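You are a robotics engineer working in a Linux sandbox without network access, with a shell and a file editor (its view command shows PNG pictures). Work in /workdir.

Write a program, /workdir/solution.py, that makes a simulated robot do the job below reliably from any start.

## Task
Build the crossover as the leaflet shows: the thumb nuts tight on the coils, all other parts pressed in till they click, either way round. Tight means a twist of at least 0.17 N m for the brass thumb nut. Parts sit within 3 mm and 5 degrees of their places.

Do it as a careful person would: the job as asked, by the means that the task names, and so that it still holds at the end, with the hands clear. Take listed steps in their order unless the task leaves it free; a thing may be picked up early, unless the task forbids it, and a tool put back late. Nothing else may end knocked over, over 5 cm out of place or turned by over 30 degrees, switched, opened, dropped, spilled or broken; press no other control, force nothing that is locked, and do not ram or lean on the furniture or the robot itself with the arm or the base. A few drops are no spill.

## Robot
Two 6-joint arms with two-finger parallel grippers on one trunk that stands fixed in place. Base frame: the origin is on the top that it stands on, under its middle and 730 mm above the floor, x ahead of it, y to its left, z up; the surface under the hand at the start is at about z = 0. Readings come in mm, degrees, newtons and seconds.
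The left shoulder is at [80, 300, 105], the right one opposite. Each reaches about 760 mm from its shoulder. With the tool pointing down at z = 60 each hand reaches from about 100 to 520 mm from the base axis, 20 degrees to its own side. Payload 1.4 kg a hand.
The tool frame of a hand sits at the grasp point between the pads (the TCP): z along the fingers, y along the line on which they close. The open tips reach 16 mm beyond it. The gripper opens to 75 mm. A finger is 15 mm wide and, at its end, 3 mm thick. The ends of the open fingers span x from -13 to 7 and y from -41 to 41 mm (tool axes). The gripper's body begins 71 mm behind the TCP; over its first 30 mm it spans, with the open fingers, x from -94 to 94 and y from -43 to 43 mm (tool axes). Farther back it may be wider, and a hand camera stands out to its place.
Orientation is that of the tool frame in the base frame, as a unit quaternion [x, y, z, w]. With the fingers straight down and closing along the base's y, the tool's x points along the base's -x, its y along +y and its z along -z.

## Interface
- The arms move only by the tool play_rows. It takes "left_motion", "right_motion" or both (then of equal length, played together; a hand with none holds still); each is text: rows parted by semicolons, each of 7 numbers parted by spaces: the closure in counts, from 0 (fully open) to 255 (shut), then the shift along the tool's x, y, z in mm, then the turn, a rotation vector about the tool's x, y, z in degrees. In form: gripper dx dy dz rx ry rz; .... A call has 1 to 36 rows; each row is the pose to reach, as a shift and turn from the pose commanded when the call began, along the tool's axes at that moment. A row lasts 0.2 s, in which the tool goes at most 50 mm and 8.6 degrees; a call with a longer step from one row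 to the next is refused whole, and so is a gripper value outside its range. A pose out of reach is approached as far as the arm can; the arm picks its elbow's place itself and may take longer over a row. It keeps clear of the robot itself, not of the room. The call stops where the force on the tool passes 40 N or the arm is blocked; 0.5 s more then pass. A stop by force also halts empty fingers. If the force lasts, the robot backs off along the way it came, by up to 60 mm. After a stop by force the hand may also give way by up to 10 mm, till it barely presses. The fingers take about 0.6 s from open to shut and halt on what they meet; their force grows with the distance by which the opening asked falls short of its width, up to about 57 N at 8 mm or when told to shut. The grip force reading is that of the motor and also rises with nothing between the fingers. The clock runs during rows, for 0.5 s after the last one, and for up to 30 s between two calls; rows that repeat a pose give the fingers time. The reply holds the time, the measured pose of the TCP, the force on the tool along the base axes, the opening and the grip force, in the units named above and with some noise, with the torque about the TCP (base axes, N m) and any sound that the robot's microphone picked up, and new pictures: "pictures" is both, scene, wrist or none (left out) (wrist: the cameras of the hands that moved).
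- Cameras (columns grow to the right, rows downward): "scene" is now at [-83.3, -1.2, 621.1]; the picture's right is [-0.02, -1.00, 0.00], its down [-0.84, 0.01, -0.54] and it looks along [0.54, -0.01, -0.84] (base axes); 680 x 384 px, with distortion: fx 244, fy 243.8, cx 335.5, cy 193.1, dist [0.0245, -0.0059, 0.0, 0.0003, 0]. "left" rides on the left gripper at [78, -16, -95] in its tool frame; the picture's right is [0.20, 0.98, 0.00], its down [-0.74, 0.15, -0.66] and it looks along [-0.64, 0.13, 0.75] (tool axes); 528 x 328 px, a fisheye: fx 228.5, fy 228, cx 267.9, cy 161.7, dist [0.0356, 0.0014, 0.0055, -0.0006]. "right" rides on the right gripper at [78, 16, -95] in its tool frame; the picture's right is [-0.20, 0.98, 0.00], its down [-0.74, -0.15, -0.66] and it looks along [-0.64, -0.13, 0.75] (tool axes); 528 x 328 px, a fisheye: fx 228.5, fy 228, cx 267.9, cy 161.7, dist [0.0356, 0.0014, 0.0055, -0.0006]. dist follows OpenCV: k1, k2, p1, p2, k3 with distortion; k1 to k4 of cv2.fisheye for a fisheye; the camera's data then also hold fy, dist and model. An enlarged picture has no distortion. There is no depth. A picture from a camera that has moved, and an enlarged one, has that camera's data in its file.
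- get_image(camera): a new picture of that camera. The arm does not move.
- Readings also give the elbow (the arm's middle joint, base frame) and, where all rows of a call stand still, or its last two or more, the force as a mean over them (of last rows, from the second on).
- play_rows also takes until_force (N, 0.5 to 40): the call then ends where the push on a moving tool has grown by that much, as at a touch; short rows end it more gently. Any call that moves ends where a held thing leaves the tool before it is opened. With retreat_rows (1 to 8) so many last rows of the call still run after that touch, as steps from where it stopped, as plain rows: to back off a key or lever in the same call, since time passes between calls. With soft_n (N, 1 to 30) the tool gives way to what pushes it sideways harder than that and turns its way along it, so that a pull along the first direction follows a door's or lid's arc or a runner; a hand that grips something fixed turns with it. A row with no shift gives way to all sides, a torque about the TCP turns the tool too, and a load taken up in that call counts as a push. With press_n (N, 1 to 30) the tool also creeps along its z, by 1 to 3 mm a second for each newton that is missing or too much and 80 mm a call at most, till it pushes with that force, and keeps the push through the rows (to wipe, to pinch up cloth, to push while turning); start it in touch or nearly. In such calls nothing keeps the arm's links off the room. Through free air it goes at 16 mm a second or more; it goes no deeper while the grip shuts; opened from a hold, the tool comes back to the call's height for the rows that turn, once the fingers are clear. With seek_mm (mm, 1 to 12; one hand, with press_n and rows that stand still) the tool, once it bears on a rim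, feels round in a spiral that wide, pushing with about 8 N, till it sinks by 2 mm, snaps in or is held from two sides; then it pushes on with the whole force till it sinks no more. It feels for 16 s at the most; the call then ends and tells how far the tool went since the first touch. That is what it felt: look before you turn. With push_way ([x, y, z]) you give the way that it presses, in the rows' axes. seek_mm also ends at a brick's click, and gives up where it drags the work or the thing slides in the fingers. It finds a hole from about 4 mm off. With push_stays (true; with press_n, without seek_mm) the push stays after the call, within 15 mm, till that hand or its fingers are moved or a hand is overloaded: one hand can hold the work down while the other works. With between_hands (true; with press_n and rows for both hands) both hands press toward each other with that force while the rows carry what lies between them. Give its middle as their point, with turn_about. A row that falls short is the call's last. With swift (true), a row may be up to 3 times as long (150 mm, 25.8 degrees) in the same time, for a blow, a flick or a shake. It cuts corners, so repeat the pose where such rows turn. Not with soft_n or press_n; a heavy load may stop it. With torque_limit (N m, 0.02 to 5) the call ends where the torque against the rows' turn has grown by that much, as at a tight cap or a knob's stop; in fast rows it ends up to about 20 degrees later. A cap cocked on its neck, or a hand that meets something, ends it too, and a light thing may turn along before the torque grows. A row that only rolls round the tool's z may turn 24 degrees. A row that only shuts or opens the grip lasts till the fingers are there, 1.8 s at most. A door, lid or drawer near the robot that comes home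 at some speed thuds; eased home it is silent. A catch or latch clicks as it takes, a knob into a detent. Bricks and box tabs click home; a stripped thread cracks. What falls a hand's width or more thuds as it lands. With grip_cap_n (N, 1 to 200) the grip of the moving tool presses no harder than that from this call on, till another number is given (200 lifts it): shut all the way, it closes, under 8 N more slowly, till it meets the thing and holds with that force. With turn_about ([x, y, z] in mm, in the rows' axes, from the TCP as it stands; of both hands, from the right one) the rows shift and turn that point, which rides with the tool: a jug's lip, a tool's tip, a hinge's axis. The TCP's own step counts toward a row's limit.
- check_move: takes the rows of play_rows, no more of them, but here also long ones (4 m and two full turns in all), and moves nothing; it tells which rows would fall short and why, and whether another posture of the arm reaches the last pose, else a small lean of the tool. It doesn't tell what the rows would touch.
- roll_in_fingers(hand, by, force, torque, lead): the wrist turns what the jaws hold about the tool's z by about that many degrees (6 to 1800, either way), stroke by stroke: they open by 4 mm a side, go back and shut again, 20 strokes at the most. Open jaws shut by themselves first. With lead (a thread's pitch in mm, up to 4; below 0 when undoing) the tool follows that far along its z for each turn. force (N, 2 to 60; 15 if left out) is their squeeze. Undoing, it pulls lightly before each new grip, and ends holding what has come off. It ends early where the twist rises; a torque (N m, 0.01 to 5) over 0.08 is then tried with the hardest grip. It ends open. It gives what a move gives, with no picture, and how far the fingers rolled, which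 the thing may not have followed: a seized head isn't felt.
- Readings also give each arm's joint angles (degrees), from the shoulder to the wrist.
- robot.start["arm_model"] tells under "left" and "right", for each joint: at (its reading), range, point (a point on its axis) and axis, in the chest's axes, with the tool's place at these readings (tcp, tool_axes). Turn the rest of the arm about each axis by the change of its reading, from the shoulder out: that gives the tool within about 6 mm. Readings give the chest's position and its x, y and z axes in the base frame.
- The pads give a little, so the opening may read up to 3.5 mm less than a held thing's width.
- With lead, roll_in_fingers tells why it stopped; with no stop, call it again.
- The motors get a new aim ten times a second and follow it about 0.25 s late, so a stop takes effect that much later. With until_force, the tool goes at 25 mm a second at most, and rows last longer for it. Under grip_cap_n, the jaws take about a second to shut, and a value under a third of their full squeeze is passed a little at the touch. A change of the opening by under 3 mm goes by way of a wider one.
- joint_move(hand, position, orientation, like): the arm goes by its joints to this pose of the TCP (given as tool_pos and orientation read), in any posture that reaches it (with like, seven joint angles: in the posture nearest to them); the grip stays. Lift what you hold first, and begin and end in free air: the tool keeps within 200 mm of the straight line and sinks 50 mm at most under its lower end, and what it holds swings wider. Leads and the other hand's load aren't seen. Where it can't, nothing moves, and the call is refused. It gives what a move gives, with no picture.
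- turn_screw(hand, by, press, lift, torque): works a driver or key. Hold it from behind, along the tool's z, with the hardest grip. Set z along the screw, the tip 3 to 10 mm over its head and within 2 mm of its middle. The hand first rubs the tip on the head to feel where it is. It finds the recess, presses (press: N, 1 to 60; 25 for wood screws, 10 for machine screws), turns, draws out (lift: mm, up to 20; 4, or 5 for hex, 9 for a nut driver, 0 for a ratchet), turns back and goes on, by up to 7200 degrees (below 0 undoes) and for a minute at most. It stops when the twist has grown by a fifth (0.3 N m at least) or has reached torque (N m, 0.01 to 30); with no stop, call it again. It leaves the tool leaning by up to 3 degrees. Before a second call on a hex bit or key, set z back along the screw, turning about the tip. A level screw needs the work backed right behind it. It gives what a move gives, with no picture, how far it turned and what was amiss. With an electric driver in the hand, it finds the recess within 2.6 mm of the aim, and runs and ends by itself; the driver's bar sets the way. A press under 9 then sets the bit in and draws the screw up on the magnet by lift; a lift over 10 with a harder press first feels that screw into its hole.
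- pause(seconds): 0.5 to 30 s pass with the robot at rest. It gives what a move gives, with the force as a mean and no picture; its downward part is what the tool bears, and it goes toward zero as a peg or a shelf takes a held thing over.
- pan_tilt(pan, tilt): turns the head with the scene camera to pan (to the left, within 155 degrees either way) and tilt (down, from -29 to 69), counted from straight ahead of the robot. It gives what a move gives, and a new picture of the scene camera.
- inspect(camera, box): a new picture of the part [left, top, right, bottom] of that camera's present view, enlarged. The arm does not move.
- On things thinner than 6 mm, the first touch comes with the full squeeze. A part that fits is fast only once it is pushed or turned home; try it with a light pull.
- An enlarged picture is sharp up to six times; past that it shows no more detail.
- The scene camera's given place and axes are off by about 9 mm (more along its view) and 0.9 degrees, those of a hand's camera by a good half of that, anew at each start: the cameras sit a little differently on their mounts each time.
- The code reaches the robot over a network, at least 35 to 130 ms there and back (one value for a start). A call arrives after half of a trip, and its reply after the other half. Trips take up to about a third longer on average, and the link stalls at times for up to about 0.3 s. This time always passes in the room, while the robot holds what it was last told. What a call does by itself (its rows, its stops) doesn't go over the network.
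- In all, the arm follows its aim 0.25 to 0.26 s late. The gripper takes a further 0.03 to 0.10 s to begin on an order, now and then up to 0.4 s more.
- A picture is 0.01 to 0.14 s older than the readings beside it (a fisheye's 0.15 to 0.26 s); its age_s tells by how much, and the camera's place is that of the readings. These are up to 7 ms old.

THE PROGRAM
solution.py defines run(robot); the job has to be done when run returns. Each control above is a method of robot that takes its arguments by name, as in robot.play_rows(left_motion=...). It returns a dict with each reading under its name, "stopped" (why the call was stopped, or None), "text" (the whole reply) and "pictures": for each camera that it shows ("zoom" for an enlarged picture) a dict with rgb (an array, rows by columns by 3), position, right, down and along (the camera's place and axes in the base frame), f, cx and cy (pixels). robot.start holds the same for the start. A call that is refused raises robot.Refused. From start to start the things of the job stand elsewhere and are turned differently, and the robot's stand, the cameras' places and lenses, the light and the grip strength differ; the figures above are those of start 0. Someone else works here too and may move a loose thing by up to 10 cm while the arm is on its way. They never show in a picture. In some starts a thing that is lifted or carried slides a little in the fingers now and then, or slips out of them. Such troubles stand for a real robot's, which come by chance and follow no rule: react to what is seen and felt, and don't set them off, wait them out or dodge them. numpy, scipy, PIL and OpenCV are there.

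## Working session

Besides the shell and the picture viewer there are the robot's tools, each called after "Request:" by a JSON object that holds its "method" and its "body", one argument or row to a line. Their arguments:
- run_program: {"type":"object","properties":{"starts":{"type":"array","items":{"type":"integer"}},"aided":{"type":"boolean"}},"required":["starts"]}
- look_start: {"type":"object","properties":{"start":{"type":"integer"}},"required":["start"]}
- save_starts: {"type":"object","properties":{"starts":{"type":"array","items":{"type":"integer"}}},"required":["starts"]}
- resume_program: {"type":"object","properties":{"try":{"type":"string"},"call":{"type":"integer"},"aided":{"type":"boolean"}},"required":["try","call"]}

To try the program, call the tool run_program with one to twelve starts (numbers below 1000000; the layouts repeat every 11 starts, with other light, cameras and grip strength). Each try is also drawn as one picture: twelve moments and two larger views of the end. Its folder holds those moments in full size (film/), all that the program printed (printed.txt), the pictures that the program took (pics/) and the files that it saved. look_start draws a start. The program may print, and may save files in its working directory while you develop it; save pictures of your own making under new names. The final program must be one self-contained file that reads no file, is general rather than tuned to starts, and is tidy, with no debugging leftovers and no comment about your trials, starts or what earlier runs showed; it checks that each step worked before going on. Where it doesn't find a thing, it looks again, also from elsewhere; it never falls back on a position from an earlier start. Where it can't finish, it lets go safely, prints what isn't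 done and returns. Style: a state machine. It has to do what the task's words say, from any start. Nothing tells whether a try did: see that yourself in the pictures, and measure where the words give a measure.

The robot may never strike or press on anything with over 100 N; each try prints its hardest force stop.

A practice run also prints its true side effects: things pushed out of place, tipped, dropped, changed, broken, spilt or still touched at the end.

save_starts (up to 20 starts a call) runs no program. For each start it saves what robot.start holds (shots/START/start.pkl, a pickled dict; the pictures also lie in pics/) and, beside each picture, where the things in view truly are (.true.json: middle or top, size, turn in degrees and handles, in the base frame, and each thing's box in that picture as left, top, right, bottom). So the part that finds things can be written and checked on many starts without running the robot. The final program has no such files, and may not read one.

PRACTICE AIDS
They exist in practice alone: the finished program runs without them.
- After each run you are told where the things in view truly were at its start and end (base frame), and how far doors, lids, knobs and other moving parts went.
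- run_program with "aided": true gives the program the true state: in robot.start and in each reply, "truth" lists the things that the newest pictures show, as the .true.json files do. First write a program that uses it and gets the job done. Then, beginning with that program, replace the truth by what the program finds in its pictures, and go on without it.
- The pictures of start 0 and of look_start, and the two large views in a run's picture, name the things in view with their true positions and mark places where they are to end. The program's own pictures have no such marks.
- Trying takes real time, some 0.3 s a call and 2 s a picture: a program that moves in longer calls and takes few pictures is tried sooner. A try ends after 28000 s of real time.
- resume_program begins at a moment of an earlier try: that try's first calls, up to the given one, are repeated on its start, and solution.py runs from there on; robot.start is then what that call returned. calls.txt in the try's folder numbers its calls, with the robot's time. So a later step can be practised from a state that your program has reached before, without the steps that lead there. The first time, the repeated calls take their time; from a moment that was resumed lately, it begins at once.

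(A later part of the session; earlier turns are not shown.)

```bash
cd /workdir && cat src/a_geometry.py src/b_solids.py src/c_things.py src/d_vision.py
```

```text
import itertools
from dataclasses import dataclass, field

import cv2
import numpy as np
from scipy import ndimage
from scipy.spatial import ConvexHull
from scipy.spatial.transform import Rotation

# ----------------------------------------------------------------------------
# Geometry. Poses are 4 x 4 matrices; lengths are in mm, angles in degrees.
# ----------------------------------------------------------------------------

X, Y, Z = np.eye(3)
DOWN = np.diag([-1.0, 1.0, -1.0])
HANDS = ("left", "right")


def pose(rotation=None, position=(0, 0, 0)):
    matrix = np.eye(4)
    matrix[:3, 3] = position
    if rotation is not None:
        matrix[:3, :3] = rotation
    return matrix


def shift(x=0.0, y=0.0, z=0.0):
    return pose(None, (x, y, z))


def turn(vector):
    """Rotation matrix of a rotation vector."""
    return cv2.Rodrigues(np.radians(np.asarray(vector, float)))[0]


def spin(x=0.0, y=0.0, z=0.0):
    return pose(turn((x, y, z)))


def turn_vector(rotation):
    return Rotation.from_matrix(rotation[:3, :3]).as_rotvec(degrees=True)


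def inverse(matrix):
    return pose(matrix[:3, :3].T, -matrix[:3, :3].T @ matrix[:3, 3])


def apply(matrix, points):
    return np.asarray(points, float) @ matrix[:3, :3].T + matrix[:3, 3]


def norm(vector):
    return np.linalg.norm(vector, axis=-1)


def unit(vector):
    vector = np.asarray(vector, float)
    return vector / np.maximum(norm(vector), 1e-9)[..., None]


def angle_between(a, b):
    return float(np.degrees(np.arccos(np.clip(unit(a) @ unit(b), -1, 1))))


def wrap(angle, period=360.0):
    return (angle + period / 2) % period - period / 2


def align(a, b):
    """The smallest rotation that takes direction a to direction b."""
    axis = np.cross(a, b)
    if norm(axis) < 1e-6:
        axis = np.cross(a, X if abs(a[0]) < 0.9 else Y)
    return turn(unit(axis) * angle_between(a, b))


def nudge(matrix, step, pivot):
    """The pose after a world shift step[:3] and a turn step[3:] about the pivot."""
    rotation = turn(step[3:])
    return pose(rotation, pivot + step[:3] - rotation @ pivot) @ matrix


def difference(a, b, pivot):
    """The step that nudges pose b into pose a."""
    delta = a @ inverse(b)
    return np.r_[apply(delta, pivot) - pivot, turn_vector(delta)]


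def blend(a, b, share):
    return nudge(a, share * difference(b, a, a[:3, 3]), a[:3, 3])


class Kinematics:
    """Closed-form kinematics of one arm, taken from the robot's own arm model.

    The joints are swing, shoulder, elbow, wrist pitch, wrist yaw and roll.
    """

    JOINTS = [0, 1, 3, 4, 5, 6]

    def __init__(self, model, chest):
        self.at = np.array(model["at"])[self.JOINTS]
        self.low, self.high = np.array(model["range"])[self.JOINTS].T
        self.points = apply(chest, np.array(model["point"])[self.JOINTS])
        self.axes = unit(np.array(model["axis"])[self.JOINTS] @ chest[:3, :3].T)
        tool_axes = Rotation.from_matrix(np.array(model["tool_axes"]).T).as_matrix()
        self.home = chest @ pose(tool_axes, model["tcp"])
        base, shoulder, elbow, pitch, yaw, roll = self.points
        wrist = roll + self.axes[5] * ((yaw - roll) @ self.axes[5])
        out = np.cross(self.axes[1], Z)
        self.base = np.r_[base[:2], shoulder[2]]
        self.shoulder_out = (shoulder - base) @ out
        links = np.array([elbow - shoulder, pitch - elbow, wrist - pitch])
        self.lengths = norm(links)
        self.wrist_in_tool = apply(inverse(self.home), wrist)
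        self.signs = np.array([self.axes[0, 2], 1, 1, 1, -self.axes[4] @ out,
                               self.axes[5] @ self.home[:3, 2]]).round()
        self.zero = self.at - self.signs * self._angles(self.home[None])[0]

    def _angles(self, tools):
        rotation = tools[:, :3, :3]
        wrist = rotation @ self.wrist_in_tool + tools[:, :3, 3] - self.base
        swing = np.arctan2(wrist[:, 1], wrist[:, 0])
        out = np.stack([np.cos(swing), np.sin(swing), 0 * swing], 1)
        side = np.cross(Z, out)
        along = rotation[:, :, 2]
        yaw = -np.arcsin(np.clip((along * side).sum(1), -1, 1))
        dip = np.arctan2(-along[:, 2], (along * out).sum(1))
        back = -np.sin(dip)[:, None] * out - np.cos(dip)[:, None] * Z
        roll = np.arctan2(-(rotation[:, :, 1] * back).sum(1), (rotation[:, :, 0] * back).sum(1))
        upper, fore, hand = self.lengths
        reach = norm(wrist[:, :2]) - self.shoulder_out - hand * np.cos(dip)
        rise = wrist[:, 2] + hand * np.sin(dip)
        cosine = (reach ** 2 + rise ** 2 - upper ** 2 - fore ** 2) / (2 * upper * fore)
        bend = np.arccos(np.where(np.abs(cosine) <= 1, cosine, np.nan))
        lift = np.arctan2(rise, reach) + np.arctan2(fore * np.sin(bend), upper + fore * np.cos(bend))
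        return np.degrees(np.stack([swing, -lift, bend, dip + lift - bend, yaw, roll], 1))

    def solve(self, tools):
        """Joint angles for one tool pose or a stack of them; NaN where out of reach."""
        tools = np.asarray(tools)
        joints = self.zero + self.signs * self._angles(tools.reshape(-1, 4, 4))
        return joints.reshape(*tools.shape[:-2], 6)

    def margin(self, joints):
        """Degrees left to the nearest joint limit."""
        room = np.minimum(joints - self.low, self.high - joints)
        room[..., 2] = np.minimum(room[..., 2], joints[..., 2] - 30)
        return np.nan_to_num(room.min(-1), nan=-90.0)

    def chain(self, joints):
        """Tool pose, and a point and the axis of every joint."""
        motion, points, axes = np.eye(4), [], []
        for point, axis, angle in zip(self.points, self.axes, joints - self.at):
            points.append(apply(motion, point))
            axes.append(motion[:3, :3] @ axis)
            rotation = turn(axis * angle)
            motion = motion @ pose(rotation, point - rotation @ point)
        return motion @ self.home, np.array(points), np.array(axes)

    def tool(self, joints):
        return self.chain(joints)[0]


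# ----------------------------------------------------------------------------
# Solids: what the things are made of, for predicting pictures and clearances.
# ----------------------------------------------------------------------------

class Hull:
    """The convex hull of some points."""

    def __init__(self, material, points):
        self.material = material
        self.points = np.array(points, float)
        self.planes = np.unique(ConvexHull(self.points).equations.round(5), axis=0)
        on = np.abs(self.points @ self.planes[:, :3].T + self.planes[:, 3]) < 0.02
        pairs = np.argwhere(np.triu(on.astype(int) @ on.T >= 2, 1))
        self.edges = self.points[pairs]
        self.centre = (self.points.min(0) + self.points.max(0)) / 2
        self.bound = norm(self.points - self.centre).max()

    def hit(self, eye, rays):
        """Distance along each ray to the surface, and the normal there."""
        slope = rays @ self.planes[:, :3].T
        with np.errstate(divide="ignore", invalid="ignore"):
            reach = -(self.planes[:, :3] @ eye + self.planes[:, 3]) / slope
        entering = np.where(slope < 0, reach, -np.inf)
        near, far = entering.max(1), np.where(slope >= 0, reach, np.inf).min(1)
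        return np.where((near <= far) & (near > 0), near, np.inf), self.planes[entering.argmax(1), :3]

    def outline(self, eye):
        return self.edges

    def distance(self, points):
        return (points @ self.planes[:, :3].T + self.planes[:, 3]).max(-1)


class Drum:
    """An upright cylinder, a tube if it has a bore."""

    def __init__(self, material, radius, low, high, at=(0, 0), bore=0.0):
        self.material, self.radius, self.bore = material, radius, bore
        self.low, self.high = low, high
        self.centre = np.r_[at, (low + high) / 2]
        self.bound = np.hypot(radius, (high - low) / 2)
        self.points = np.vstack([self._rim(radius, z, 16)[:-1] for z in (low, high)])
        rims = [self._rim(r, z, int(np.clip(5 * r, 16, 120)))
                for r in filter(None, (radius, bore))
                for z in ([high] if high - low < 0.3 else [low, high])]
        self.edges = np.concatenate([np.stack([rim[:-1], rim[1:]], 1) for rim in rims])

    def _rim(self, radius, z, count):
        angles = np.linspace(0, 2 * np.pi, count + 1)
        return np.c_[self.centre[:2] + radius * np.c_[np.cos(angles), np.sin(angles)], 0 * angles + z]

    def hit(self, eye, rays):
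        start, flat = eye[:2] - self.centre[:2], rays[:, :2]
        square = np.maximum((flat ** 2).sum(1), 1e-12)
        closest = -(flat @ start) / square
        with np.errstate(divide="ignore", invalid="ignore"):
            outer, inner = (np.sqrt(closest ** 2 - (start @ start - r ** 2) / square)
                            for r in (self.radius, self.bore))
            ends = (np.array([[self.low], [self.high]]) - eye[2]) / rays[:, 2]
        near = np.maximum(closest - outer, ends.min(0))
        far = np.minimum(closest + outer, ends.max(0))
        in_bore = (np.abs(near - closest) < inner) & (self.bore > 0)
        near = np.where(in_bore, closest + inner, near)
        radial = np.c_[unit(start + np.nan_to_num(near)[:, None] * flat), 0 * near]
        normal = np.where((near == ends.min(0))[:, None], -np.sign(rays[:, 2:]) * Z,
                          np.where(in_bore[:, None], -radial, radial))
        return np.where((near <= far) & (near > 0), near, np.inf), normal

    def outline(self, eye):
        away = eye[:2] - self.centre[:2]
        if norm(away) <= self.radius or self.high - self.low < 0.3:
            return self.edges
        angles = np.arctan2(away[1], away[0]) + np.array([-1, 1]) * np.arccos(self.radius / norm(away))
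        sides = self.centre[:2] + self.radius * np.c_[np.cos(angles), np.sin(angles)]
        return np.concatenate([self.edges, [[[*side, self.low], [*side, self.high]] for side in sides]])

    def distance(self, points):
        offset = points - self.centre
        return np.maximum(norm(offset[..., :2]) - self.radius,
                          np.abs(offset[..., 2]) - (self.high - self.low) / 2)


def box(material, size, low, high, at=(0, 0), bevel=0.0):
    half = np.r_[size, high - low] / 2
    corners = np.array(list(itertools.product((-1, 1), repeat=3)))
    cuts = bevel * (1 - np.eye(3)) if bevel else np.zeros((1, 3))
    return Hull(material, np.vstack([corners * (half - cut) for cut in cuts]) + np.r_[at, (low + high) / 2])


@dataclass
class Body:
    """Solids at a pose."""
    solids: list
    pose: np.ndarray

    def distance(self, points):
        local = apply(inverse(self.pose), points)
        return np.min([solid.distance(local) for solid in self.solids], axis=0)


def cast(bodies, eye, rays):
    """What each ray meets first: depth, body number, material number and normal."""
    depth = np.full(len(rays), np.inf)
    owner, material = np.full((2, len(rays)), -1)
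    normal = np.zeros((len(rays), 3))
    for number, body in enumerate(bodies):
        local_eye, local_rays = apply(inverse(body.pose), eye), rays @ body.pose[:3, :3]
        for solid in body.solids:
            way = solid.centre - local_eye
            chosen = np.flatnonzero((local_rays @ way) ** 2 >= way @ way - solid.bound ** 2)
            if len(chosen):
                reach, facing = solid.hit(local_eye, local_rays[chosen])
                nearer = reach < depth[chosen]
                chosen = chosen[nearer]
                depth[chosen], owner[chosen] = reach[nearer], number
                material[chosen] = MATERIALS.index(solid.material)
                normal[chosen] = facing[nearer] @ body.pose[:3, :3].T
    return depth, owner, material, normal


# ----------------------------------------------------------------------------
# The kit. The board's frame lies in the middle of its top: x away from the
# robot, y to the left. A part's frame lies in its middle, z up.
# ----------------------------------------------------------------------------

PALETTE = {
    "mat": (112, 116, 124), "wood": (165, 130, 95), "board": (25, 90, 48), "trace": (45, 125, 70),
    "white": (195, 190, 185), "black": (35, 33, 35), "brass": (160, 120, 45), "copper": (130, 62, 28),
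    "steel": (160, 158, 155), "green": (75, 160, 80), "orange": (220, 110, 30), "yellow": (185, 150, 25),
    "blue": (35, 70, 160), "red": (165, 38, 38), "finger": (48, 46, 48),
}
MATERIALS = list(PALETTE)
COLOURS = np.log(np.array(list(PALETTE.values()), float) + 10)

BOARD_SIZE, MAT_SIZE = (160, 310), (330, 740)
MAT_TOP, TABLE_TOP = -12.0, -23.0
STUDS = {"large coil": (40, 85), "medium coil": (40, 8), "small coil": (40, -60)}
COILS = {"large coil": (29, 30), "medium coil": (24, 26), "small coil": (19, 22)}
RINGS = {"yellow": (-37, 95), "blue": (-37, 47), "red": (-37, 3), "black": (-37, -36)}
CANS = {"yellow": (17, 45), "blue": (14.5, 40), "red": (12, 35), "black": (10.5, 30)}
CLIPS = [(-40, -72), (-40, -105)]
TERMINALS = [(0, 139), (0, -139)]
FUSE_HOLDER = (48, -112)
STUD_END, RING_HEIGHT, WALL_HEIGHT = 11.0, 8.0, 6.0


def board_solids():
    solids = [box("board", BOARD_SIZE, -1.6, 0), box("wood", BOARD_SIZE, MAT_TOP, -1.6)]
    solids += [box("trace", (4.8, 240), 0, 0.03, (x, 0)) for x in (1.7, -68.2)]
    solids += [Drum("steel", 2.7, 0, 0.8, (72 * a, 147 * b)) for a in (-1, 1) for b in (-1, 1)]
    for name, (x, y) in STUDS.items():
        radius, height = COILS[name]
        solids += [Drum("brass", 3.1, height, height + STUD_END, (x, y)),
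                   Drum("board", 3.0, 0, height, (x, y)),
                   Drum("white", radius + 1.5, 0, 0.06, (x - 0.25, y), radius - 0.2),
                   box("trace", (36, 4.8), 0, 0.03, (21, y))]
    for colour, (x, y) in RINGS.items():
        radius = CANS[colour][0] + 0.35
        solids += [Drum("white", radius + 4, 0, RING_HEIGHT, (x, y), radius),
                   Drum(colour, radius, 0, 0.1, (x, y)), box("trace", (70, 4.8), 0, 0.03, (-33, y))]
    for (x, y), side in itertools.product(CLIPS, (-1, 1)):
        solids += [box("brass", (30, 2.4), 0, WALL_HEIGHT, (x, y + 7.65 * side)),
                   box("brass", (2.4, 8), 0, WALL_HEIGHT, (x + 25.6 * side, y))]
    sockets = [(*at, 36.9, 16.9) for at in TERMINALS] + [(*FUSE_HOLDER, 10.9, 28.9)]
    for (x, y, length, width), side in itertools.product(sockets, (-1, 1)):
        solids += [box("black", (length + 4, 2), 0, WALL_HEIGHT, (x, y + side * (width / 2 + 1))),
                   box("black", (2, width), 0, WALL_HEIGHT, (x + side * (length / 2 + 1), y))]
    return solids


def ground_solids():
    length, width = np.array(MAT_SIZE) / 2

    def outline(inset, heights):
        corner = [(20 * np.cos(a) - 20 - inset, 20 * np.sin(a) - 20 - inset) for a in np.radians([0, 45, 90])]
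        return [(a * (length + x), b * (width + y), z)
                for x, y in corner for a in (-1, 1) for b in (-1, 1) for z in heights]

    solids = [Hull("mat", outline(1.5, (MAT_TOP - 1, MAT_TOP))), Hull("wood", outline(0, (TABLE_TOP, MAT_TOP - 0.5))),
              box("wood", (1500, 2000), TABLE_TOP - 20, TABLE_TOP)]
    for side in (-1, 1):
        solids += [box("black", (6, 124), MAT_TOP, MAT_TOP + 8, (84 * side, 0)),
                   box("black", (64, 6), MAT_TOP, MAT_TOP + 8, (0, 159 * side))]
    return solids


BOARD, GROUND = board_solids(), ground_solids()


# ----------------------------------------------------------------------------
# Pictures, and fitting a body's pose to the edges in them.
# ----------------------------------------------------------------------------

def camera_pose(picture):
    axes = np.array([picture["right"], picture["down"], picture["along"]]).T
    return pose(Rotation.from_matrix(axes).as_matrix(), picture["position"])


class View:
    """An undistorted picture in log colours, with its camera's pose."""

    def __init__(self, picture, camera):
        self.pose = camera
        self.f, self.middle = picture["f"], np.array([picture["cx"], picture["cy"]])
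        self.rgb = np.asarray(picture["rgb"])
        self.size = np.array(self.rgb.shape[1::-1])
        self.colours = np.log(self.rgb.astype(np.float32) + 10)
        self._blurred = {}

    @property
    def eye(self):
        return self.pose[:3, 3]

    def project(self, points):
        local = apply(inverse(self.pose), points)
        return self.middle + self.f * local[..., :2] / np.maximum(local[..., 2:], 1.0)

    def rays(self, pixels):
        flat = (np.asarray(pixels) - self.middle) / self.f
        return unit(np.concatenate([flat, np.ones_like(flat[..., :1])], -1)) @ self.pose[:3, :3].T

    def inside(self, pixels, border=2):
        return ((pixels >= border) & (pixels <= self.size - 1 - border)).all(-1)

    def sample(self, pixels, blur):
        if blur not in self._blurred:
            self._blurred[blur] = cv2.GaussianBlur(self.colours, (0, 0), blur)
        return cv2.remap(self._blurred[blur], pixels.astype(np.float32), None, cv2.INTER_LINEAR,
                         borderMode=cv2.BORDER_REPLICATE)


@dataclass
class Edges:
    """Points on a body's visible edges, with the colour step expected across each."""
    points: np.ndarray
    pixels: np.ndarray
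    normals: np.ndarray
    steps: np.ndarray
    creases: np.ndarray


def visible_edges(view, body, others, spacing):
    eye = apply(inverse(body.pose), view.eye)
    segments = np.concatenate([solid.outline(eye) for solid in body.solids])
    along = segments[:, 1] - segments[:, 0]
    ends = view.project(apply(body.pose, segments))
    lengths = np.minimum(norm(ends[:, 1] - ends[:, 0]), 2000)
    total = np.cumsum(lengths)
    marks = np.arange(spacing / 2, total[-1], spacing)
    index = np.searchsorted(total, marks)
    points = segments[index, 1] - along[index] * ((total[index] - marks) / lengths[index])[:, None]
    pixels = view.project(apply(body.pose, points))
    seen = view.inside(pixels, 4)
    points, pixels, index = points[seen], pixels[seen], index[seen]
    tangent = unit(view.project(apply(body.pose, points + 0.1 * unit(along[index]))) - pixels)
    normals = np.c_[tangent[:, 1], -tangent[:, 0]]
    rays = view.rays(np.vstack([pixels - 0.25 * normals, pixels + 0.25 * normals]))
    depth, owner, material, facing = (a.reshape(2, len(points), *a.shape[1:])
                                      for a in cast([body, *others], view.eye, rays))
    distance = norm(points - eye)
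    slack = 0.3 + distance / view.f
    visible = (((owner == 0) & (np.abs(depth - distance) < 4 * slack)).any(0)
               & (depth > distance - 4 * slack).all(0) & (material >= 0).all(0))
    shade = COLOURS[material] + 0.45 * (facing[..., 2:] - 1)
    steps = shade[1] - shade[0]
    creases = material[0] == material[1]
    keep = visible & np.where(creases, (facing[0] * facing[1]).sum(1) < 0.5, norm(steps) > 0.25)
    return Edges(points[keep], pixels[keep], normals[keep], steps[keep], creases[keep])


def edge_strength(change, edges):
    """How well changes of colour match the expected steps. Hue counts more than brightness."""
    steps = edges.steps[:, None]
    light, expected_light = change.mean(-1), steps.mean(-1)
    hue, expected_hue = change - light[..., None], steps - expected_light[..., None]
    size = np.sqrt(6 * (expected_hue ** 2).sum(-1) + expected_light ** 2) + 1e-6
    match = (6 * (hue * expected_hue).sum(-1) + light * expected_light) / size
    actual = np.sqrt(6 * (hue ** 2).sum(-1) + light ** 2) + 1e-6
    match = np.maximum(match, 0) ** 2 / actual / np.maximum(size, 0.5)
    return np.where(edges.creases[:, None], np.minimum(np.abs(light), 0.2), match)


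def edge_profiles(view, edges, step, count=12):
    """Edge strength at offsets along each edge's normal."""
    offsets = step * np.arange(-count - 1, count + 2)
    line = view.sample(edges.pixels[:, None] + offsets[:, None] * edges.normals[:, None], 0.3 + 0.5 * step)
    return offsets[1:-1], edge_strength(line[:, 2:] - line[:, :-2], edges)


def best_shift(view, edges, reach, step):
    """The shift of the whole outline in the picture that meets most edges."""
    offsets, strength = edge_profiles(view, edges, step, int(1.5 * reach / step) + 1)
    grid = np.arange(-reach, reach + 1, step)
    shifts = np.stack(np.meshgrid(grid, grid), -1).reshape(-1, 2)
    moved = edges.pixels[:, None] + shifts
    across = step * edges.normals[:, None]
    blur = 0.3 + 0.5 * step
    change = view.sample(moved + across, blur) - view.sample(moved - across, blur)
    return shifts[np.minimum(edge_strength(change, edges), 0.5).sum(0).argmax()]


def information(shift_spread, turn_spread, axes=np.eye(3)):
    """Weight matrix of a pose known to these spreads along and about the axes."""
    weight = np.zeros((6, 6))
    weight[:3, :3] = axes @ np.diag(np.ones(3) / np.square(shift_spread)) @ axes.T
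    weight[3:, 3:] = axes @ np.diag(np.ones(3) / np.square(turn_spread)) @ axes.T
    return weight


@dataclass
class Fit:
    pose: np.ndarray
    support: float
    weight: np.ndarray
    count: int


def fit_pose(view, body, others, prior, steps, spacing=5.0, expected=None):
    """Move the body until its edges lie on those of the picture.

    prior weighs the departure from the expected pose, by default the first one.
    steps are the pixel sizes of the search, from coarse to fine.
    """
    now = body.pose
    expected = now if expected is None else expected
    result = Fit(now, 0.0, np.zeros((6, 6)), 0)
    for step in steps:
        edges = visible_edges(view, Body(body.solids, now), others, spacing)
        if len(edges.points) < 12:
            return Fit(now, 0.0, np.zeros((6, 6)), 0)
        offsets, strength = edge_profiles(view, edges, step)
        peak = (strength[:, 1:-1] >= strength[:, :-2]) & (strength[:, 1:-1] > strength[:, 2:])
        curve = np.minimum(strength[:, :-2] - 2 * strength[:, 1:-1] + strength[:, 2:], -1e-6)
        places = offsets[1:-1] + step * np.clip((strength[:, :-2] - strength[:, 2:]) / (2 * curve), -0.5, 0.5)
        merit = peak * np.minimum(strength[:, 1:-1], 0.6) ** 2
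        for spread in step * np.array([5, 4, 3, 2.2, 1.6, 1.2]):
            points, pivot = apply(now, edges.points), now[:3, 3]
            pixels = view.project(points)
            gaps = places - ((pixels - edges.pixels) * edges.normals).sum(1)[:, None]
            share = merit * np.exp(-0.5 * (gaps / spread) ** 2)
            share /= share.sum(1, keepdims=True) + 0.006
            trust = share.sum(1)
            local = apply(inverse(view.pose), points)
            gradient = np.c_[edges.normals, -(edges.normals * local[:, :2]).sum(1) / local[:, 2]]
            gradient = (gradient * view.f / local[:, 2:]) @ view.pose[:3, :3].T
            jacobian = np.c_[gradient, np.radians(np.cross(points - pivot, gradient))]
            scale = min(1.0, 60 / len(points)) / (0.5 * spread) ** 2
            weight = scale * (jacobian.T * trust) @ jacobian
            pull = scale * jacobian.T @ (share * gaps).sum(1) + prior @ difference(expected, now, pivot)
            now = nudge(now, np.linalg.solve(weight + prior, pull), pivot)
        result = Fit(now, float(trust[~edges.creases].mean()), weight, len(points))
    return result
```

```bash
cd /workdir && cat lib.py lib2.py solution.py fingermodel.py mont.py
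```

```text
import pickle, os, sys, time, glob, json
for _f in sorted(glob.glob('/workdir/src/a_*.py')): exec(compile(open(_f).read(),_f,'exec'))
np.set_printoptions(precision=2, suppress=True, linewidth=200)
def meas(r,h): return pose(Rotation.from_quat(r[h+'_orientation']).as_matrix(), r[h+'_tool_pos'])
def campose(p): return pose(Rotation.from_matrix(np.array([p['right'],p['down'],p['along']]).T).as_matrix(),p['position'])
def down(yaw=0,pitch=0,roll=0): return turn([0,0,yaw])@DOWN@turn([0,pitch,0])@turn([roll,0,0])
class Dev:
    def __init__(s,robot):
        s.robot=robot; s.r=robot.start; s.log=[]; s.grip={'left':0,'right':0}; s.f=open('log.txt','w')
        s.cmd={h:pose(DOWN,s.r[h+'_tool_pos']) for h in HANDS}
        s.k={h:Kinematics(s.r['arm_model'][h],pose(np.array(s.r['chest axes']).T,s.r['chest position'])) for h in HANDS}
        s.log.append(('start',{},s.r,dict(s.cmd),s.r))
    def say(s,*a): print(*a,file=s.f,flush=True)
    def call(s,name,**k):
        r=getattr(s.robot,name)(**k)
        if 'time_s' in r: s.r=r
        for key in r:
            if 'reach' in key: s.say(key,r[key])
        s.log.append((name,k,r,{h:c.copy() for h,c in s.cmd.items()},s.r)); return r
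    def pose(s,h): return meas(s.r,h)
    def play(s,h,poses,**k):
        C=inverse(s.cmd[h]); rows=[[s.grip[h],*(C@P)[:3,3],*turn_vector(C@P)] for P in poses]
        first=s.cmd[h]; s.cmd[h]=poses[-1]
        r=s.call('play_rows',**{h+'_motion':';'.join(' '.join(f'{x:.3f}' for x in r) for r in rows)},**k)
        if r['stopped']:
            s.say('STOP',r['stopped'])
            if 'measured one' in r['stopped']: s.cmd[h]=s.pose(h)
            else: s.cmd[h]=min([blend(a,b,t) for a,b in zip([first]+poses,poses) for t in np.linspace(0,1,9)],key=lambda P:norm(P[:3,3]-s.pose(h)[:3,3]))
        return r
    def goj(s,h,P,**kw):
        k=s.k[h]; a=k.solve(s.cmd[h]); b=k.solve(P)
        for n in range(1,37):
            ps=[k.tool(a+(b-a)*i/n) for i in range(n+1)]
            d=np.array([difference(q,p,p[:3,3]) for p,q in zip(ps,ps[1:])])
            if norm(d[:,:3]).max()<40 and norm(d[:,3:]).max()<8.3: break
        return s.play(h,ps[1:],**kw)
    def st(s,h,tag=''):
        r=s.r; s.say(tag,r['time_s'],r[h+'_tool_pos'],turn_vector(s.pose(h)[:3,:3]@DOWN),'F',r[h+'_ft_force'],'w',r[h+'_gripper_width'],r[h+'_finger_force'],r['stopped'])
    def save(s): pickle.dump(s.log,open('log.pkl','wb'))
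def scenebox(p,P,half):
    c=apply(inverse(campose(p)),P); u=c[0]/c[2]; v=c[1]/c[2]; r2=u*u+v*v; g=1+p['dist'][0]*r2+p['dist'][1]*r2*r2
    x=p['cx']+p['f']*u*g; y=p['cy']+p['f']*v*g
    return [int(x-half*1.77),int(y-half),int(x+half*1.77),int(y+half)]
def fishbox(p,P,half):
    c=apply(inverse(campose(p)),P); r=np.hypot(c[0],c[1]); t=np.arctan2(r,c[2]); g=t*(1+p['dist'][0]*t*t+p['dist'][1]*t**4+p['dist'][2]*t**6)/r
    x=p['cx']+p['f']*c[0]*g; y=p['cy']+p['f']*c[1]*g
    return [int(max(0,x-half)),int(max(0,y-half)),int(min(528,x+half)),int(min(328,y+half))]
from lib import *
for _f in sorted(glob.glob('/workdir/src/[b-d]_*.py')): exec(compile(open(_f).read(),_f,'exec'))
from mont import mont
def draw(view,body,others=(),sp=3,im=None,col=(255,0,255),z=1):
    if im is None: im=cv2.resize(np.ascontiguousarray(view.rgb[:,:,::-1]),None,fx=z,fy=z,interpolation=cv2.INTER_CUBIC)
    e=visible_edges(view,body,list(others),sp)
    for p,c in zip(e.pixels,e.creases):
        q=(p+.5)*z-.5; im[int(round(q[1])),int(round(q[0]))]=(255,255,0) if c else col
    return im
import sys; sys.path.insert(0,'/workdir')
from lib import *
def run(robot):
    d=Dev(robot)
    for h in HANDS: d.cmd[h]=d.pose(h)
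    for h in HANDS: d.goj(h,d.k[h].tool(np.array([0,-50,110,50,90,0.])))
    p=d.call('pan_tilt',pan=0,tilt=48)['pictures']['scene']
    def px(P):
        c=apply(inverse(campose(p)),P); return np.array([p['cx'],p['cy']])+p['f']*c[...,:2]/c[...,2:]
    c=px([640,40,130]); w=p['f']*.5; d.call('inspect',camera='scene',box=[int(c[0]-w),int(c[1]-w*.565),int(c[0]+w),int(c[1]+w*.565)])
    A=px([[x,y,z] for x in (115,610) for y in (-370,460) for z in (0,45)]); lo,hi=A.min(0),A.max(0); d.say(lo,hi,p['f'])
    h_=int(np.ceil((hi[1]-lo[1])/2))+3; w_=int(h_*680/384); d.say(w_,h_,(hi-lo)[0]/w_)
    for j in range(2):
        for i in range(3):
            x=int((lo[0]+hi[0])/2+(i-1.5)*(w_-4)); y=int(lo[1]+j*(h_-4))
            d.call('inspect',camera='scene',box=[x,y,x+w_,y+h_])
    for h in HANDS: d.call('inspect',camera=h,box=[178,85,358,265])
    d.save()
F0=dict(t0=1.5,t1=2.8,t2=7,t3=20,b0=-4,b1=-8,b2=-24,b3=-52,f0=5.5,gap=0.0,lean=1.0,z2=-3.)
def fingers(p,w):
    zs=[16,14,p['z2'],-30]; S=[]
    for s in (-1,1):
        sec=[[(x,s*(w/2+p['gap']+y+p['lean']*(16-z)/46),z) for x in ((p['f0'] if i==0 else 7),p[f'b{i}']) for y in (0,p[f't{i}']*(1 if x>0 or i<2 else .5))] for i,z in enumerate(zs)]
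        S+=[Hull('finger',a+b) for a,b in zip(sec,sec[1:])]
    return S
SKY=[box('mat',(3000,3000),300,310),box('mat',(10,3000),-1000,310,(-400,0))]
import sys, cv2, numpy as np
def mont(ims, cols, out, w=None):
    ims=[cv2.imread(i) if isinstance(i,str) else i for i in ims]
    if w: ims=[cv2.resize(i,(w,int(i.shape[0]*w/i.shape[1])),interpolation=cv2.INTER_AREA if w<i.shape[1] else cv2.INTER_CUBIC) for i in ims]
    H=max(i.shape[0] for i in ims); W=max(i.shape[1] for i in ims)
    rows=(len(ims)+cols-1)//cols
    m=np.zeros((rows*H,cols*W,3),np.uint8)
    for k,i in enumerate(ims): m[k//cols*H:k//cols*H+i.shape[0],k%cols*W:k%cols*W+i.shape[1]]=i
    cv2.imwrite(out,m)
if __name__=='__main__':
    mont(sys.argv[3:],int(sys.argv[1]),'/workdir/v/m.png',int(sys.argv[2]) or None)
```

```bash
cd /workdir && cat shape.py exp.py && ls runs/020_start11 runs/020_start11/pics && cat runs/020_start11/log.txt && python -c "
import pickle
L=pickle.load(open('runs/020_start11/log.pkl','rb'))
for e in L:
    print(e[0],{k:v for k,v in e[1].items() if 'motion' not in k},list(e[2].get('pictures',{}).keys()))
import json
print(json.dumps(L[3][2]['truth'])[:3500])
p=L[3][2]['pictures']['scene']; print({k:v for k,v in p.items() if k!='rgb'})
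p=L[5][2]['pictures']['zoom']; print({k:v for k,v in p.items() if k!='rgb'})
"
```

```text
from lib2 import *
def refine_shape(make,P,items,free=None,rounds=4,prior=None,step=1.0,sp=4,verbose=True):
    """items: list of dict(view,pose,others[,prior,expected,make]); joint GN with per-item pose marginalised"""
    P=dict(P); keys=free or list(P)
    for rd in range(rounds):
        H=np.eye(len(keys))*0.3; g=np.zeros(len(keys)); sup=[]; cache={}
        for it in items:
            arg=it.get('arg')
            if arg not in cache:
                mk=(lambda p: make(p,arg)) if arg is not None else make
                cache[arg]=(mk(P),[mk({**P,k:P[k]+1e-3}) for k in keys])
            S,Sd=cache[arg]
            v=it['view']; pr=it.get('prior',information(30,5))
            f=fit_pose(v,Body(S,it['pose']),it['others'],pr,(2*step,step) if rd==0 else (step,),sp,it.get('expected')); it['pose']=f.pose; sup.append(f.support); it['support']=f.support
            e=visible_edges(v,Body(S,f.pose),it['others'],sp)
            if len(e.points)<12: continue
            eye=apply(inverse(f.pose),v.eye); seg=np.concatenate([s.outline(eye) for s in S])
            a=seg[:,0]; d=seg[:,1]-a; idx=[]; fr=[]
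            for ch in np.array_split(e.points,max(1,len(e.points)//200)):
                t=np.clip(((ch[:,None]-a)*d).sum(-1)/np.maximum((d*d).sum(-1),1e-9),0,1); i=norm(a+t[...,None]*d-ch[:,None]).argmin(1); idx.append(i); fr.append(t[np.arange(len(i)),i])
            idx=np.concatenate(idx); fr=np.concatenate(fr)[:,None]
            off,st=edge_profiles(v,e,step)
            peak=(st[:,1:-1]>=st[:,:-2])&(st[:,1:-1]>st[:,2:]); cu=np.minimum(st[:,:-2]-2*st[:,1:-1]+st[:,2:],-1e-6)
            pl=off[1:-1]+step*np.clip((st[:,:-2]-st[:,2:])/(2*cu),-.5,.5); sh=peak*np.minimum(st[:,1:-1],.6)**2*np.exp(-.5*(pl/(step*(2.5 if rd<rounds-2 else 1.5)))**2); sh/=sh.sum(1,keepdims=True)+.006
            w=sh.sum(1); res=(sh*pl).sum(1)
            pts=apply(f.pose,e.points); J=[]
            for j in range(6):
                s6=np.zeros(6); s6[j]=1e-3; J.append(((v.project(apply(nudge(f.pose,s6,f.pose[:3,3]),e.points))-e.pixels)*e.normals).sum(1)*1e3)
            for s2 in Sd:
                sg=np.concatenate([s.outline(eye) for s in s2])
                if sg.shape!=seg.shape: J.append(np.zeros(len(w))); continue
                dp=(sg-seg)[idx]; dp=dp[:,0]*(1-fr)+dp[:,1]*fr
                J.append(np.clip(((v.project(apply(f.pose,e.points+dp))-e.pixels)*e.normals).sum(1)*1e3,-100,100))
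            J=np.array(J).T; sc=min(1,60/len(w))/(0.6*step)**2; A=sc*(J.T*w)@J; b=sc*J.T@res; A[:6,:6]+=pr
            b[:6]+=pr@difference(it['expected'],f.pose,f.pose[:3,3]) if it.get('expected') is not None else 0
            K=A[6:,:6]@np.linalg.inv(A[:6,:6]); H+=A[6:,6:]-K@A[:6,6:]; g+=b[6:]-K@b[:6]
        dx=np.linalg.solve(H,g)
        for k,x in zip(keys,dx): P[k]=float(P[k]+np.clip(1.3*x,-1,1))
        if verbose: print(rd,np.mean(sup).round(3),np.abs(dx).max().round(2),flush=True)
    print({k:round(P[k],2) for k in keys})
    return P
from lib import *
class Exp(Dev):
    def __init__(s,robot):
        super().__init__(robot)
        for h in HANDS: s.cmd[h]=s.pose(h)
    def truth(s,name,near,cam='scene'):
        r=s.call('get_image',camera=cam)
        c=[t for t in r['truth'] if name in t['name']]
        if not c: s.say('not seen',name); return None
        t=min(c,key=lambda t:norm(np.array(t['centre'])-near)); s.say('   T',t['name'],t['centre'],t['yaw'],t['tilt'],t['foot_top_z']); return t
    def line(s,h,P,step=20,**k):
        A=s.cmd[h]; d=difference(P,A,A[:3,3]); n=int(max(1,np.ceil(max(norm(d[:3])/step,norm(d[3:])/8))))
        return s.play(h,[blend(A,P,(i+1)/n) for i in range(n)],**k)
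    def g(s,h,v,n=4,**k):
        s.grip[h]=v; r=s.play(h,[s.cmd[h]]*n,**k); s.st(h,'grip'); return r
    def txt(s,r): s.say('   >>',' | '.join(l for l in r['text'].split('\n') if not l.startswith(('left_','right_','chest','head','time_s','truth'))) [:600])
    def servo(s,h,name,goal,n=2):
        for i in range(n):
            t=s.truth(name,goal,h); e=np.array(goal)-t['centre']
            if norm(e[:2])<0.6: break
            s.line(h,shift(*e)@s.cmd[h]); s.st(h,'servo')
runs/020_start11:
calls.txt
film
film.png
log.pkl
log.txt
pics
printed.txt
solution.py

runs/020_start11/pics:
000_left.json
000_left.png
000_right.json
000_right.png
000_scene.json
000_scene.png
003_scene.json
003_scene.png
004_zoom.json
004_zoom.png
005_zoom.json
005_zoom.png
006_zoom.json
006_zoom.png
007_zoom.json
007_zoom.png
008_zoom.json
008_zoom.png
009_zoom.json
009_zoom.png
010_zoom.json
010_zoom.png
011_zoom.json
011_zoom.png
012_zoom.json
012_zoom.png
[102.47 157.15] [522.22 329.63] 284.9
159 90 2.639923378295177
start {} ['scene', 'right', 'left']
play_rows {} []
play_rows {} []
pan_tilt {'pan': 0, 'tilt': 48} ['scene']
inspect {'camera': 'scene', 'box': [179, 48, 464, 209]} ['zoom']
inspect {'camera': 'scene', 'box': [79, 157, 238, 247]} ['zoom']
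inspect {'camera': 'scene', 'box': [234, 157, 393, 247]} ['zoom']
inspect {'camera': 'scene', 'box': [389, 157, 548, 247]} ['zoom']
inspect {'camera': 'scene', 'box': [79, 243, 238, 333]} ['zoom']
inspect {'camera': 'scene', 'box': [234, 243, 393, 333]} ['zoom']
inspect {'camera': 'scene', 'box': [389, 243, 548, 333]} ['zoom']
inspect {'camera': 'left', 'box': [178, 85, 358, 265]} ['zoom']
inspect {'camera': 'right', 'box': [178, 85, 358, 265]} ['zoom']
[{"name": "large copper coil", "centre": [439.0, 339.0, 26.0], "size": [58.0, 58.0, 30.0], "yaw": 177.0, "tilt": 0, "foot_top_z": [11.0, 41.0]}, {"name": "medium copper coil", "centre": [209.0, 220.0, 24.0], "size": [48.0, 48.0, 26.0], "yaw": -47.0, "tilt": 0, "foot_top_z": [11.0, 37.0]}, {"name": "small copper coil", "centre": [195.0, 306.0, 22.0], "size": [38.0, 38.0, 22.0], "yaw": -26.0, "tilt": 0, "foot_top_z": [11.0, 33.0]}, {"name": "brass thumb nut", "centre": [339.0, 392.0, 21.0], "size": [25.0, 25.0, 19.0], "yaw": -101.0, "tilt": 0, "foot_top_z": [11.0, 30.0]}, {"name": "brass thumb nut", "centre": [177.0, 25.0, 10.0], "size": [25.0, 25.0, 19.0], "yaw": -119.0, "tilt": 0, "foot_top_z": [0.0, 19.0]}, {"name": "brass thumb nut", "centre": [484.0, 120.0, 21.0], "size": [25.0, 25.0, 19.0], "yaw": -150.0, "tilt": 0, "foot_top_z": [11.0, 30.0]}, {"name": "ceramic resistor", "centre": [330.0, -224.0, 20.0], "size": [12.0, 48.0, 17.0], "yaw": -116.0, "tilt": 0, "foot_top_z": [11.0, 28.0]}, {"name": "ceramic resistor", "centre": [256.0, -291.0, 20.0], "size": [12.0, 48.0, 17.0], "yaw": -137.0, "tilt": 0, "foot_top_z": [11.0, 28.0]}, {"name": "green terminal block", "centre": [227.0, 68.0, 21.0], "size": [16.0, 36.0, 20.0], "yaw": -5.0, "tilt": 0, "foot_top_z": [11.0, 31.0]}, {"name": "green terminal block", "centre": [396.0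, -250.0, 21.0], "size": [16.0, 36.0, 20.0], "yaw": 93.0, "tilt": 0, "foot_top_z": [11.0, 31.0]}, {"name": "orange blade fuse", "centre": [195.0, -229.0, 22.0], "size": [28.0, 10.0, 22.0], "yaw": -110.0, "tilt": 0, "foot_top_z": [11.0, 33.0]}, {"name": "yellow can capacitor", "centre": [478.0, -97.0, 34.0], "size": [34.0, 34.0, 45.0], "yaw": 41.0, "tilt": 0, "foot_top_z": [11.0, 56.0]}, {"name": "blue can capacitor", "centre": [558.0, -261.0, 20.0], "size": [29.0, 29.0, 40.0], "yaw": 65.0, "tilt": 0, "foot_top_z": [0.0, 40.0]}, {"name": "red can capacitor", "centre": [493.0, -226.0, 29.0], "size": [24.0, 24.0, 35.0], "yaw": 13.0, "tilt": 0, "foot_top_z": [11.0, 46.0]}, {"name": "black can capacitor", "centre": [323.0, -125.0, 26.0], "size": [21.0, 21.0, 30.0], "yaw": 7.0, "tilt": 0, "foot_top_z": [11.0, 41.0]}, {"name": "circuit board", "centre": [357.0, 65.0, 38.0], "size": [310.0, 160.0, 53.0], "yaw": -90.0, "tilt": 0, "foot_top_z": [11.0, 64.0]}]
{'position': array([-7.260e+01, -2.000e-01,  6.344e+02]), 'right': array([-0.0015, -1.    ,  0.    ]), 'down': array([-0.7429,  0.0011, -0.6694]), 'along': array([ 0.6694, -0.001 , -0.7429]), 'f': 284.9, 'cx': 335.5, 'cy': 193.1, 'fy': 284.6, 'dist': array([ 0.0245, -0.0059,  0.    ,  0.0003,  0.    ]), 'model': 'radial', 'age_s': 0.039}
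{'position': array([-7.260e+01, -2.000e-01,  6.344e+02]), 'right': array([-0.0015, -1.    ,  0.    ]), 'down': array([-0.7429,  0.0011, -0.6694]), 'along': array([ 0.6694, -0.001 , -0.7429]), 'f': 1221.0, 'cx': 1089.9, 'cy': 154.5, 'age_s': 0.02}
```

View /workdir/start0/pics/000_scene.png

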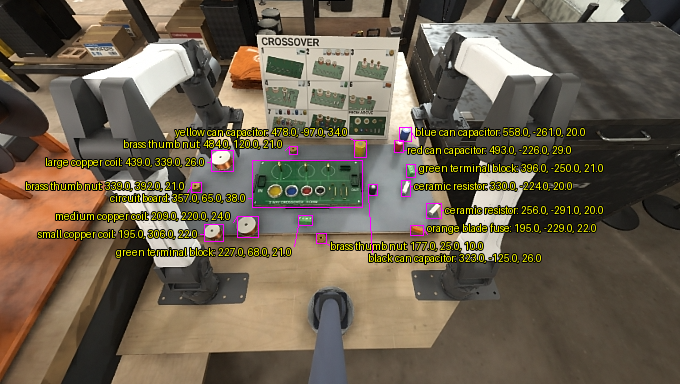

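```bash
cd /workdir && python mont.py 3 0 runs/020_start11/pics/00{5,6,7,8,9}_zoom.png runs/020_start11/pics/010_zoom.png && cp v/m.png v/m1.png && python mont.py 3 0 $(for k in 11 12 13 14 15 16 17 18 19 20 21; do echo runs/020_start$k/pics/003_scene.png; done)
```

```text
[ WARN:0@0.062] global loadsave.cpp:275 findDecoder imread_('runs/020_start14/pics/003_scene.png'): can't open/read file: check file path/integrity
[ WARN:0@0.106] global loadsave.cpp:275 findDecoder imread_('runs/020_start18/pics/003_scene.png'): can't open/read file: check file path/integrity
[ WARN:0@0.121] global loadsave.cpp:275 findDecoder imread_('runs/020_start20/pics/003_scene.png'): can't open/read file: check file path/integrity
Traceback (most recent call last):
  File "/workdir/mont.py", line 11, in <module>
    mont(sys.argv[3:],int(sys.argv[1]),'/workdir/v/m.png',int(sys.argv[2]) or None)
    ~~~~^^^^^^^^^^^^^^^^^^^^^^^^^^^^^^^^^^^^^^^^^^^^^^^^^^^^^^^^^^^^^^^^^^^^^^^^^^^
  File "/workdir/mont.py", line 5, in mont
    H=max(i.shape[0] for i in ims); W=max(i.shape[1] for i in ims)
  File "/workdir/mont.py", line 5, in <genexpr>
    H=max(i.shape[0] for i in ims); W=max(i.shape[1] for i in ims)
          ^^^^^^^
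AttributeError: 'NoneType' object has no attribute 'shape'
```

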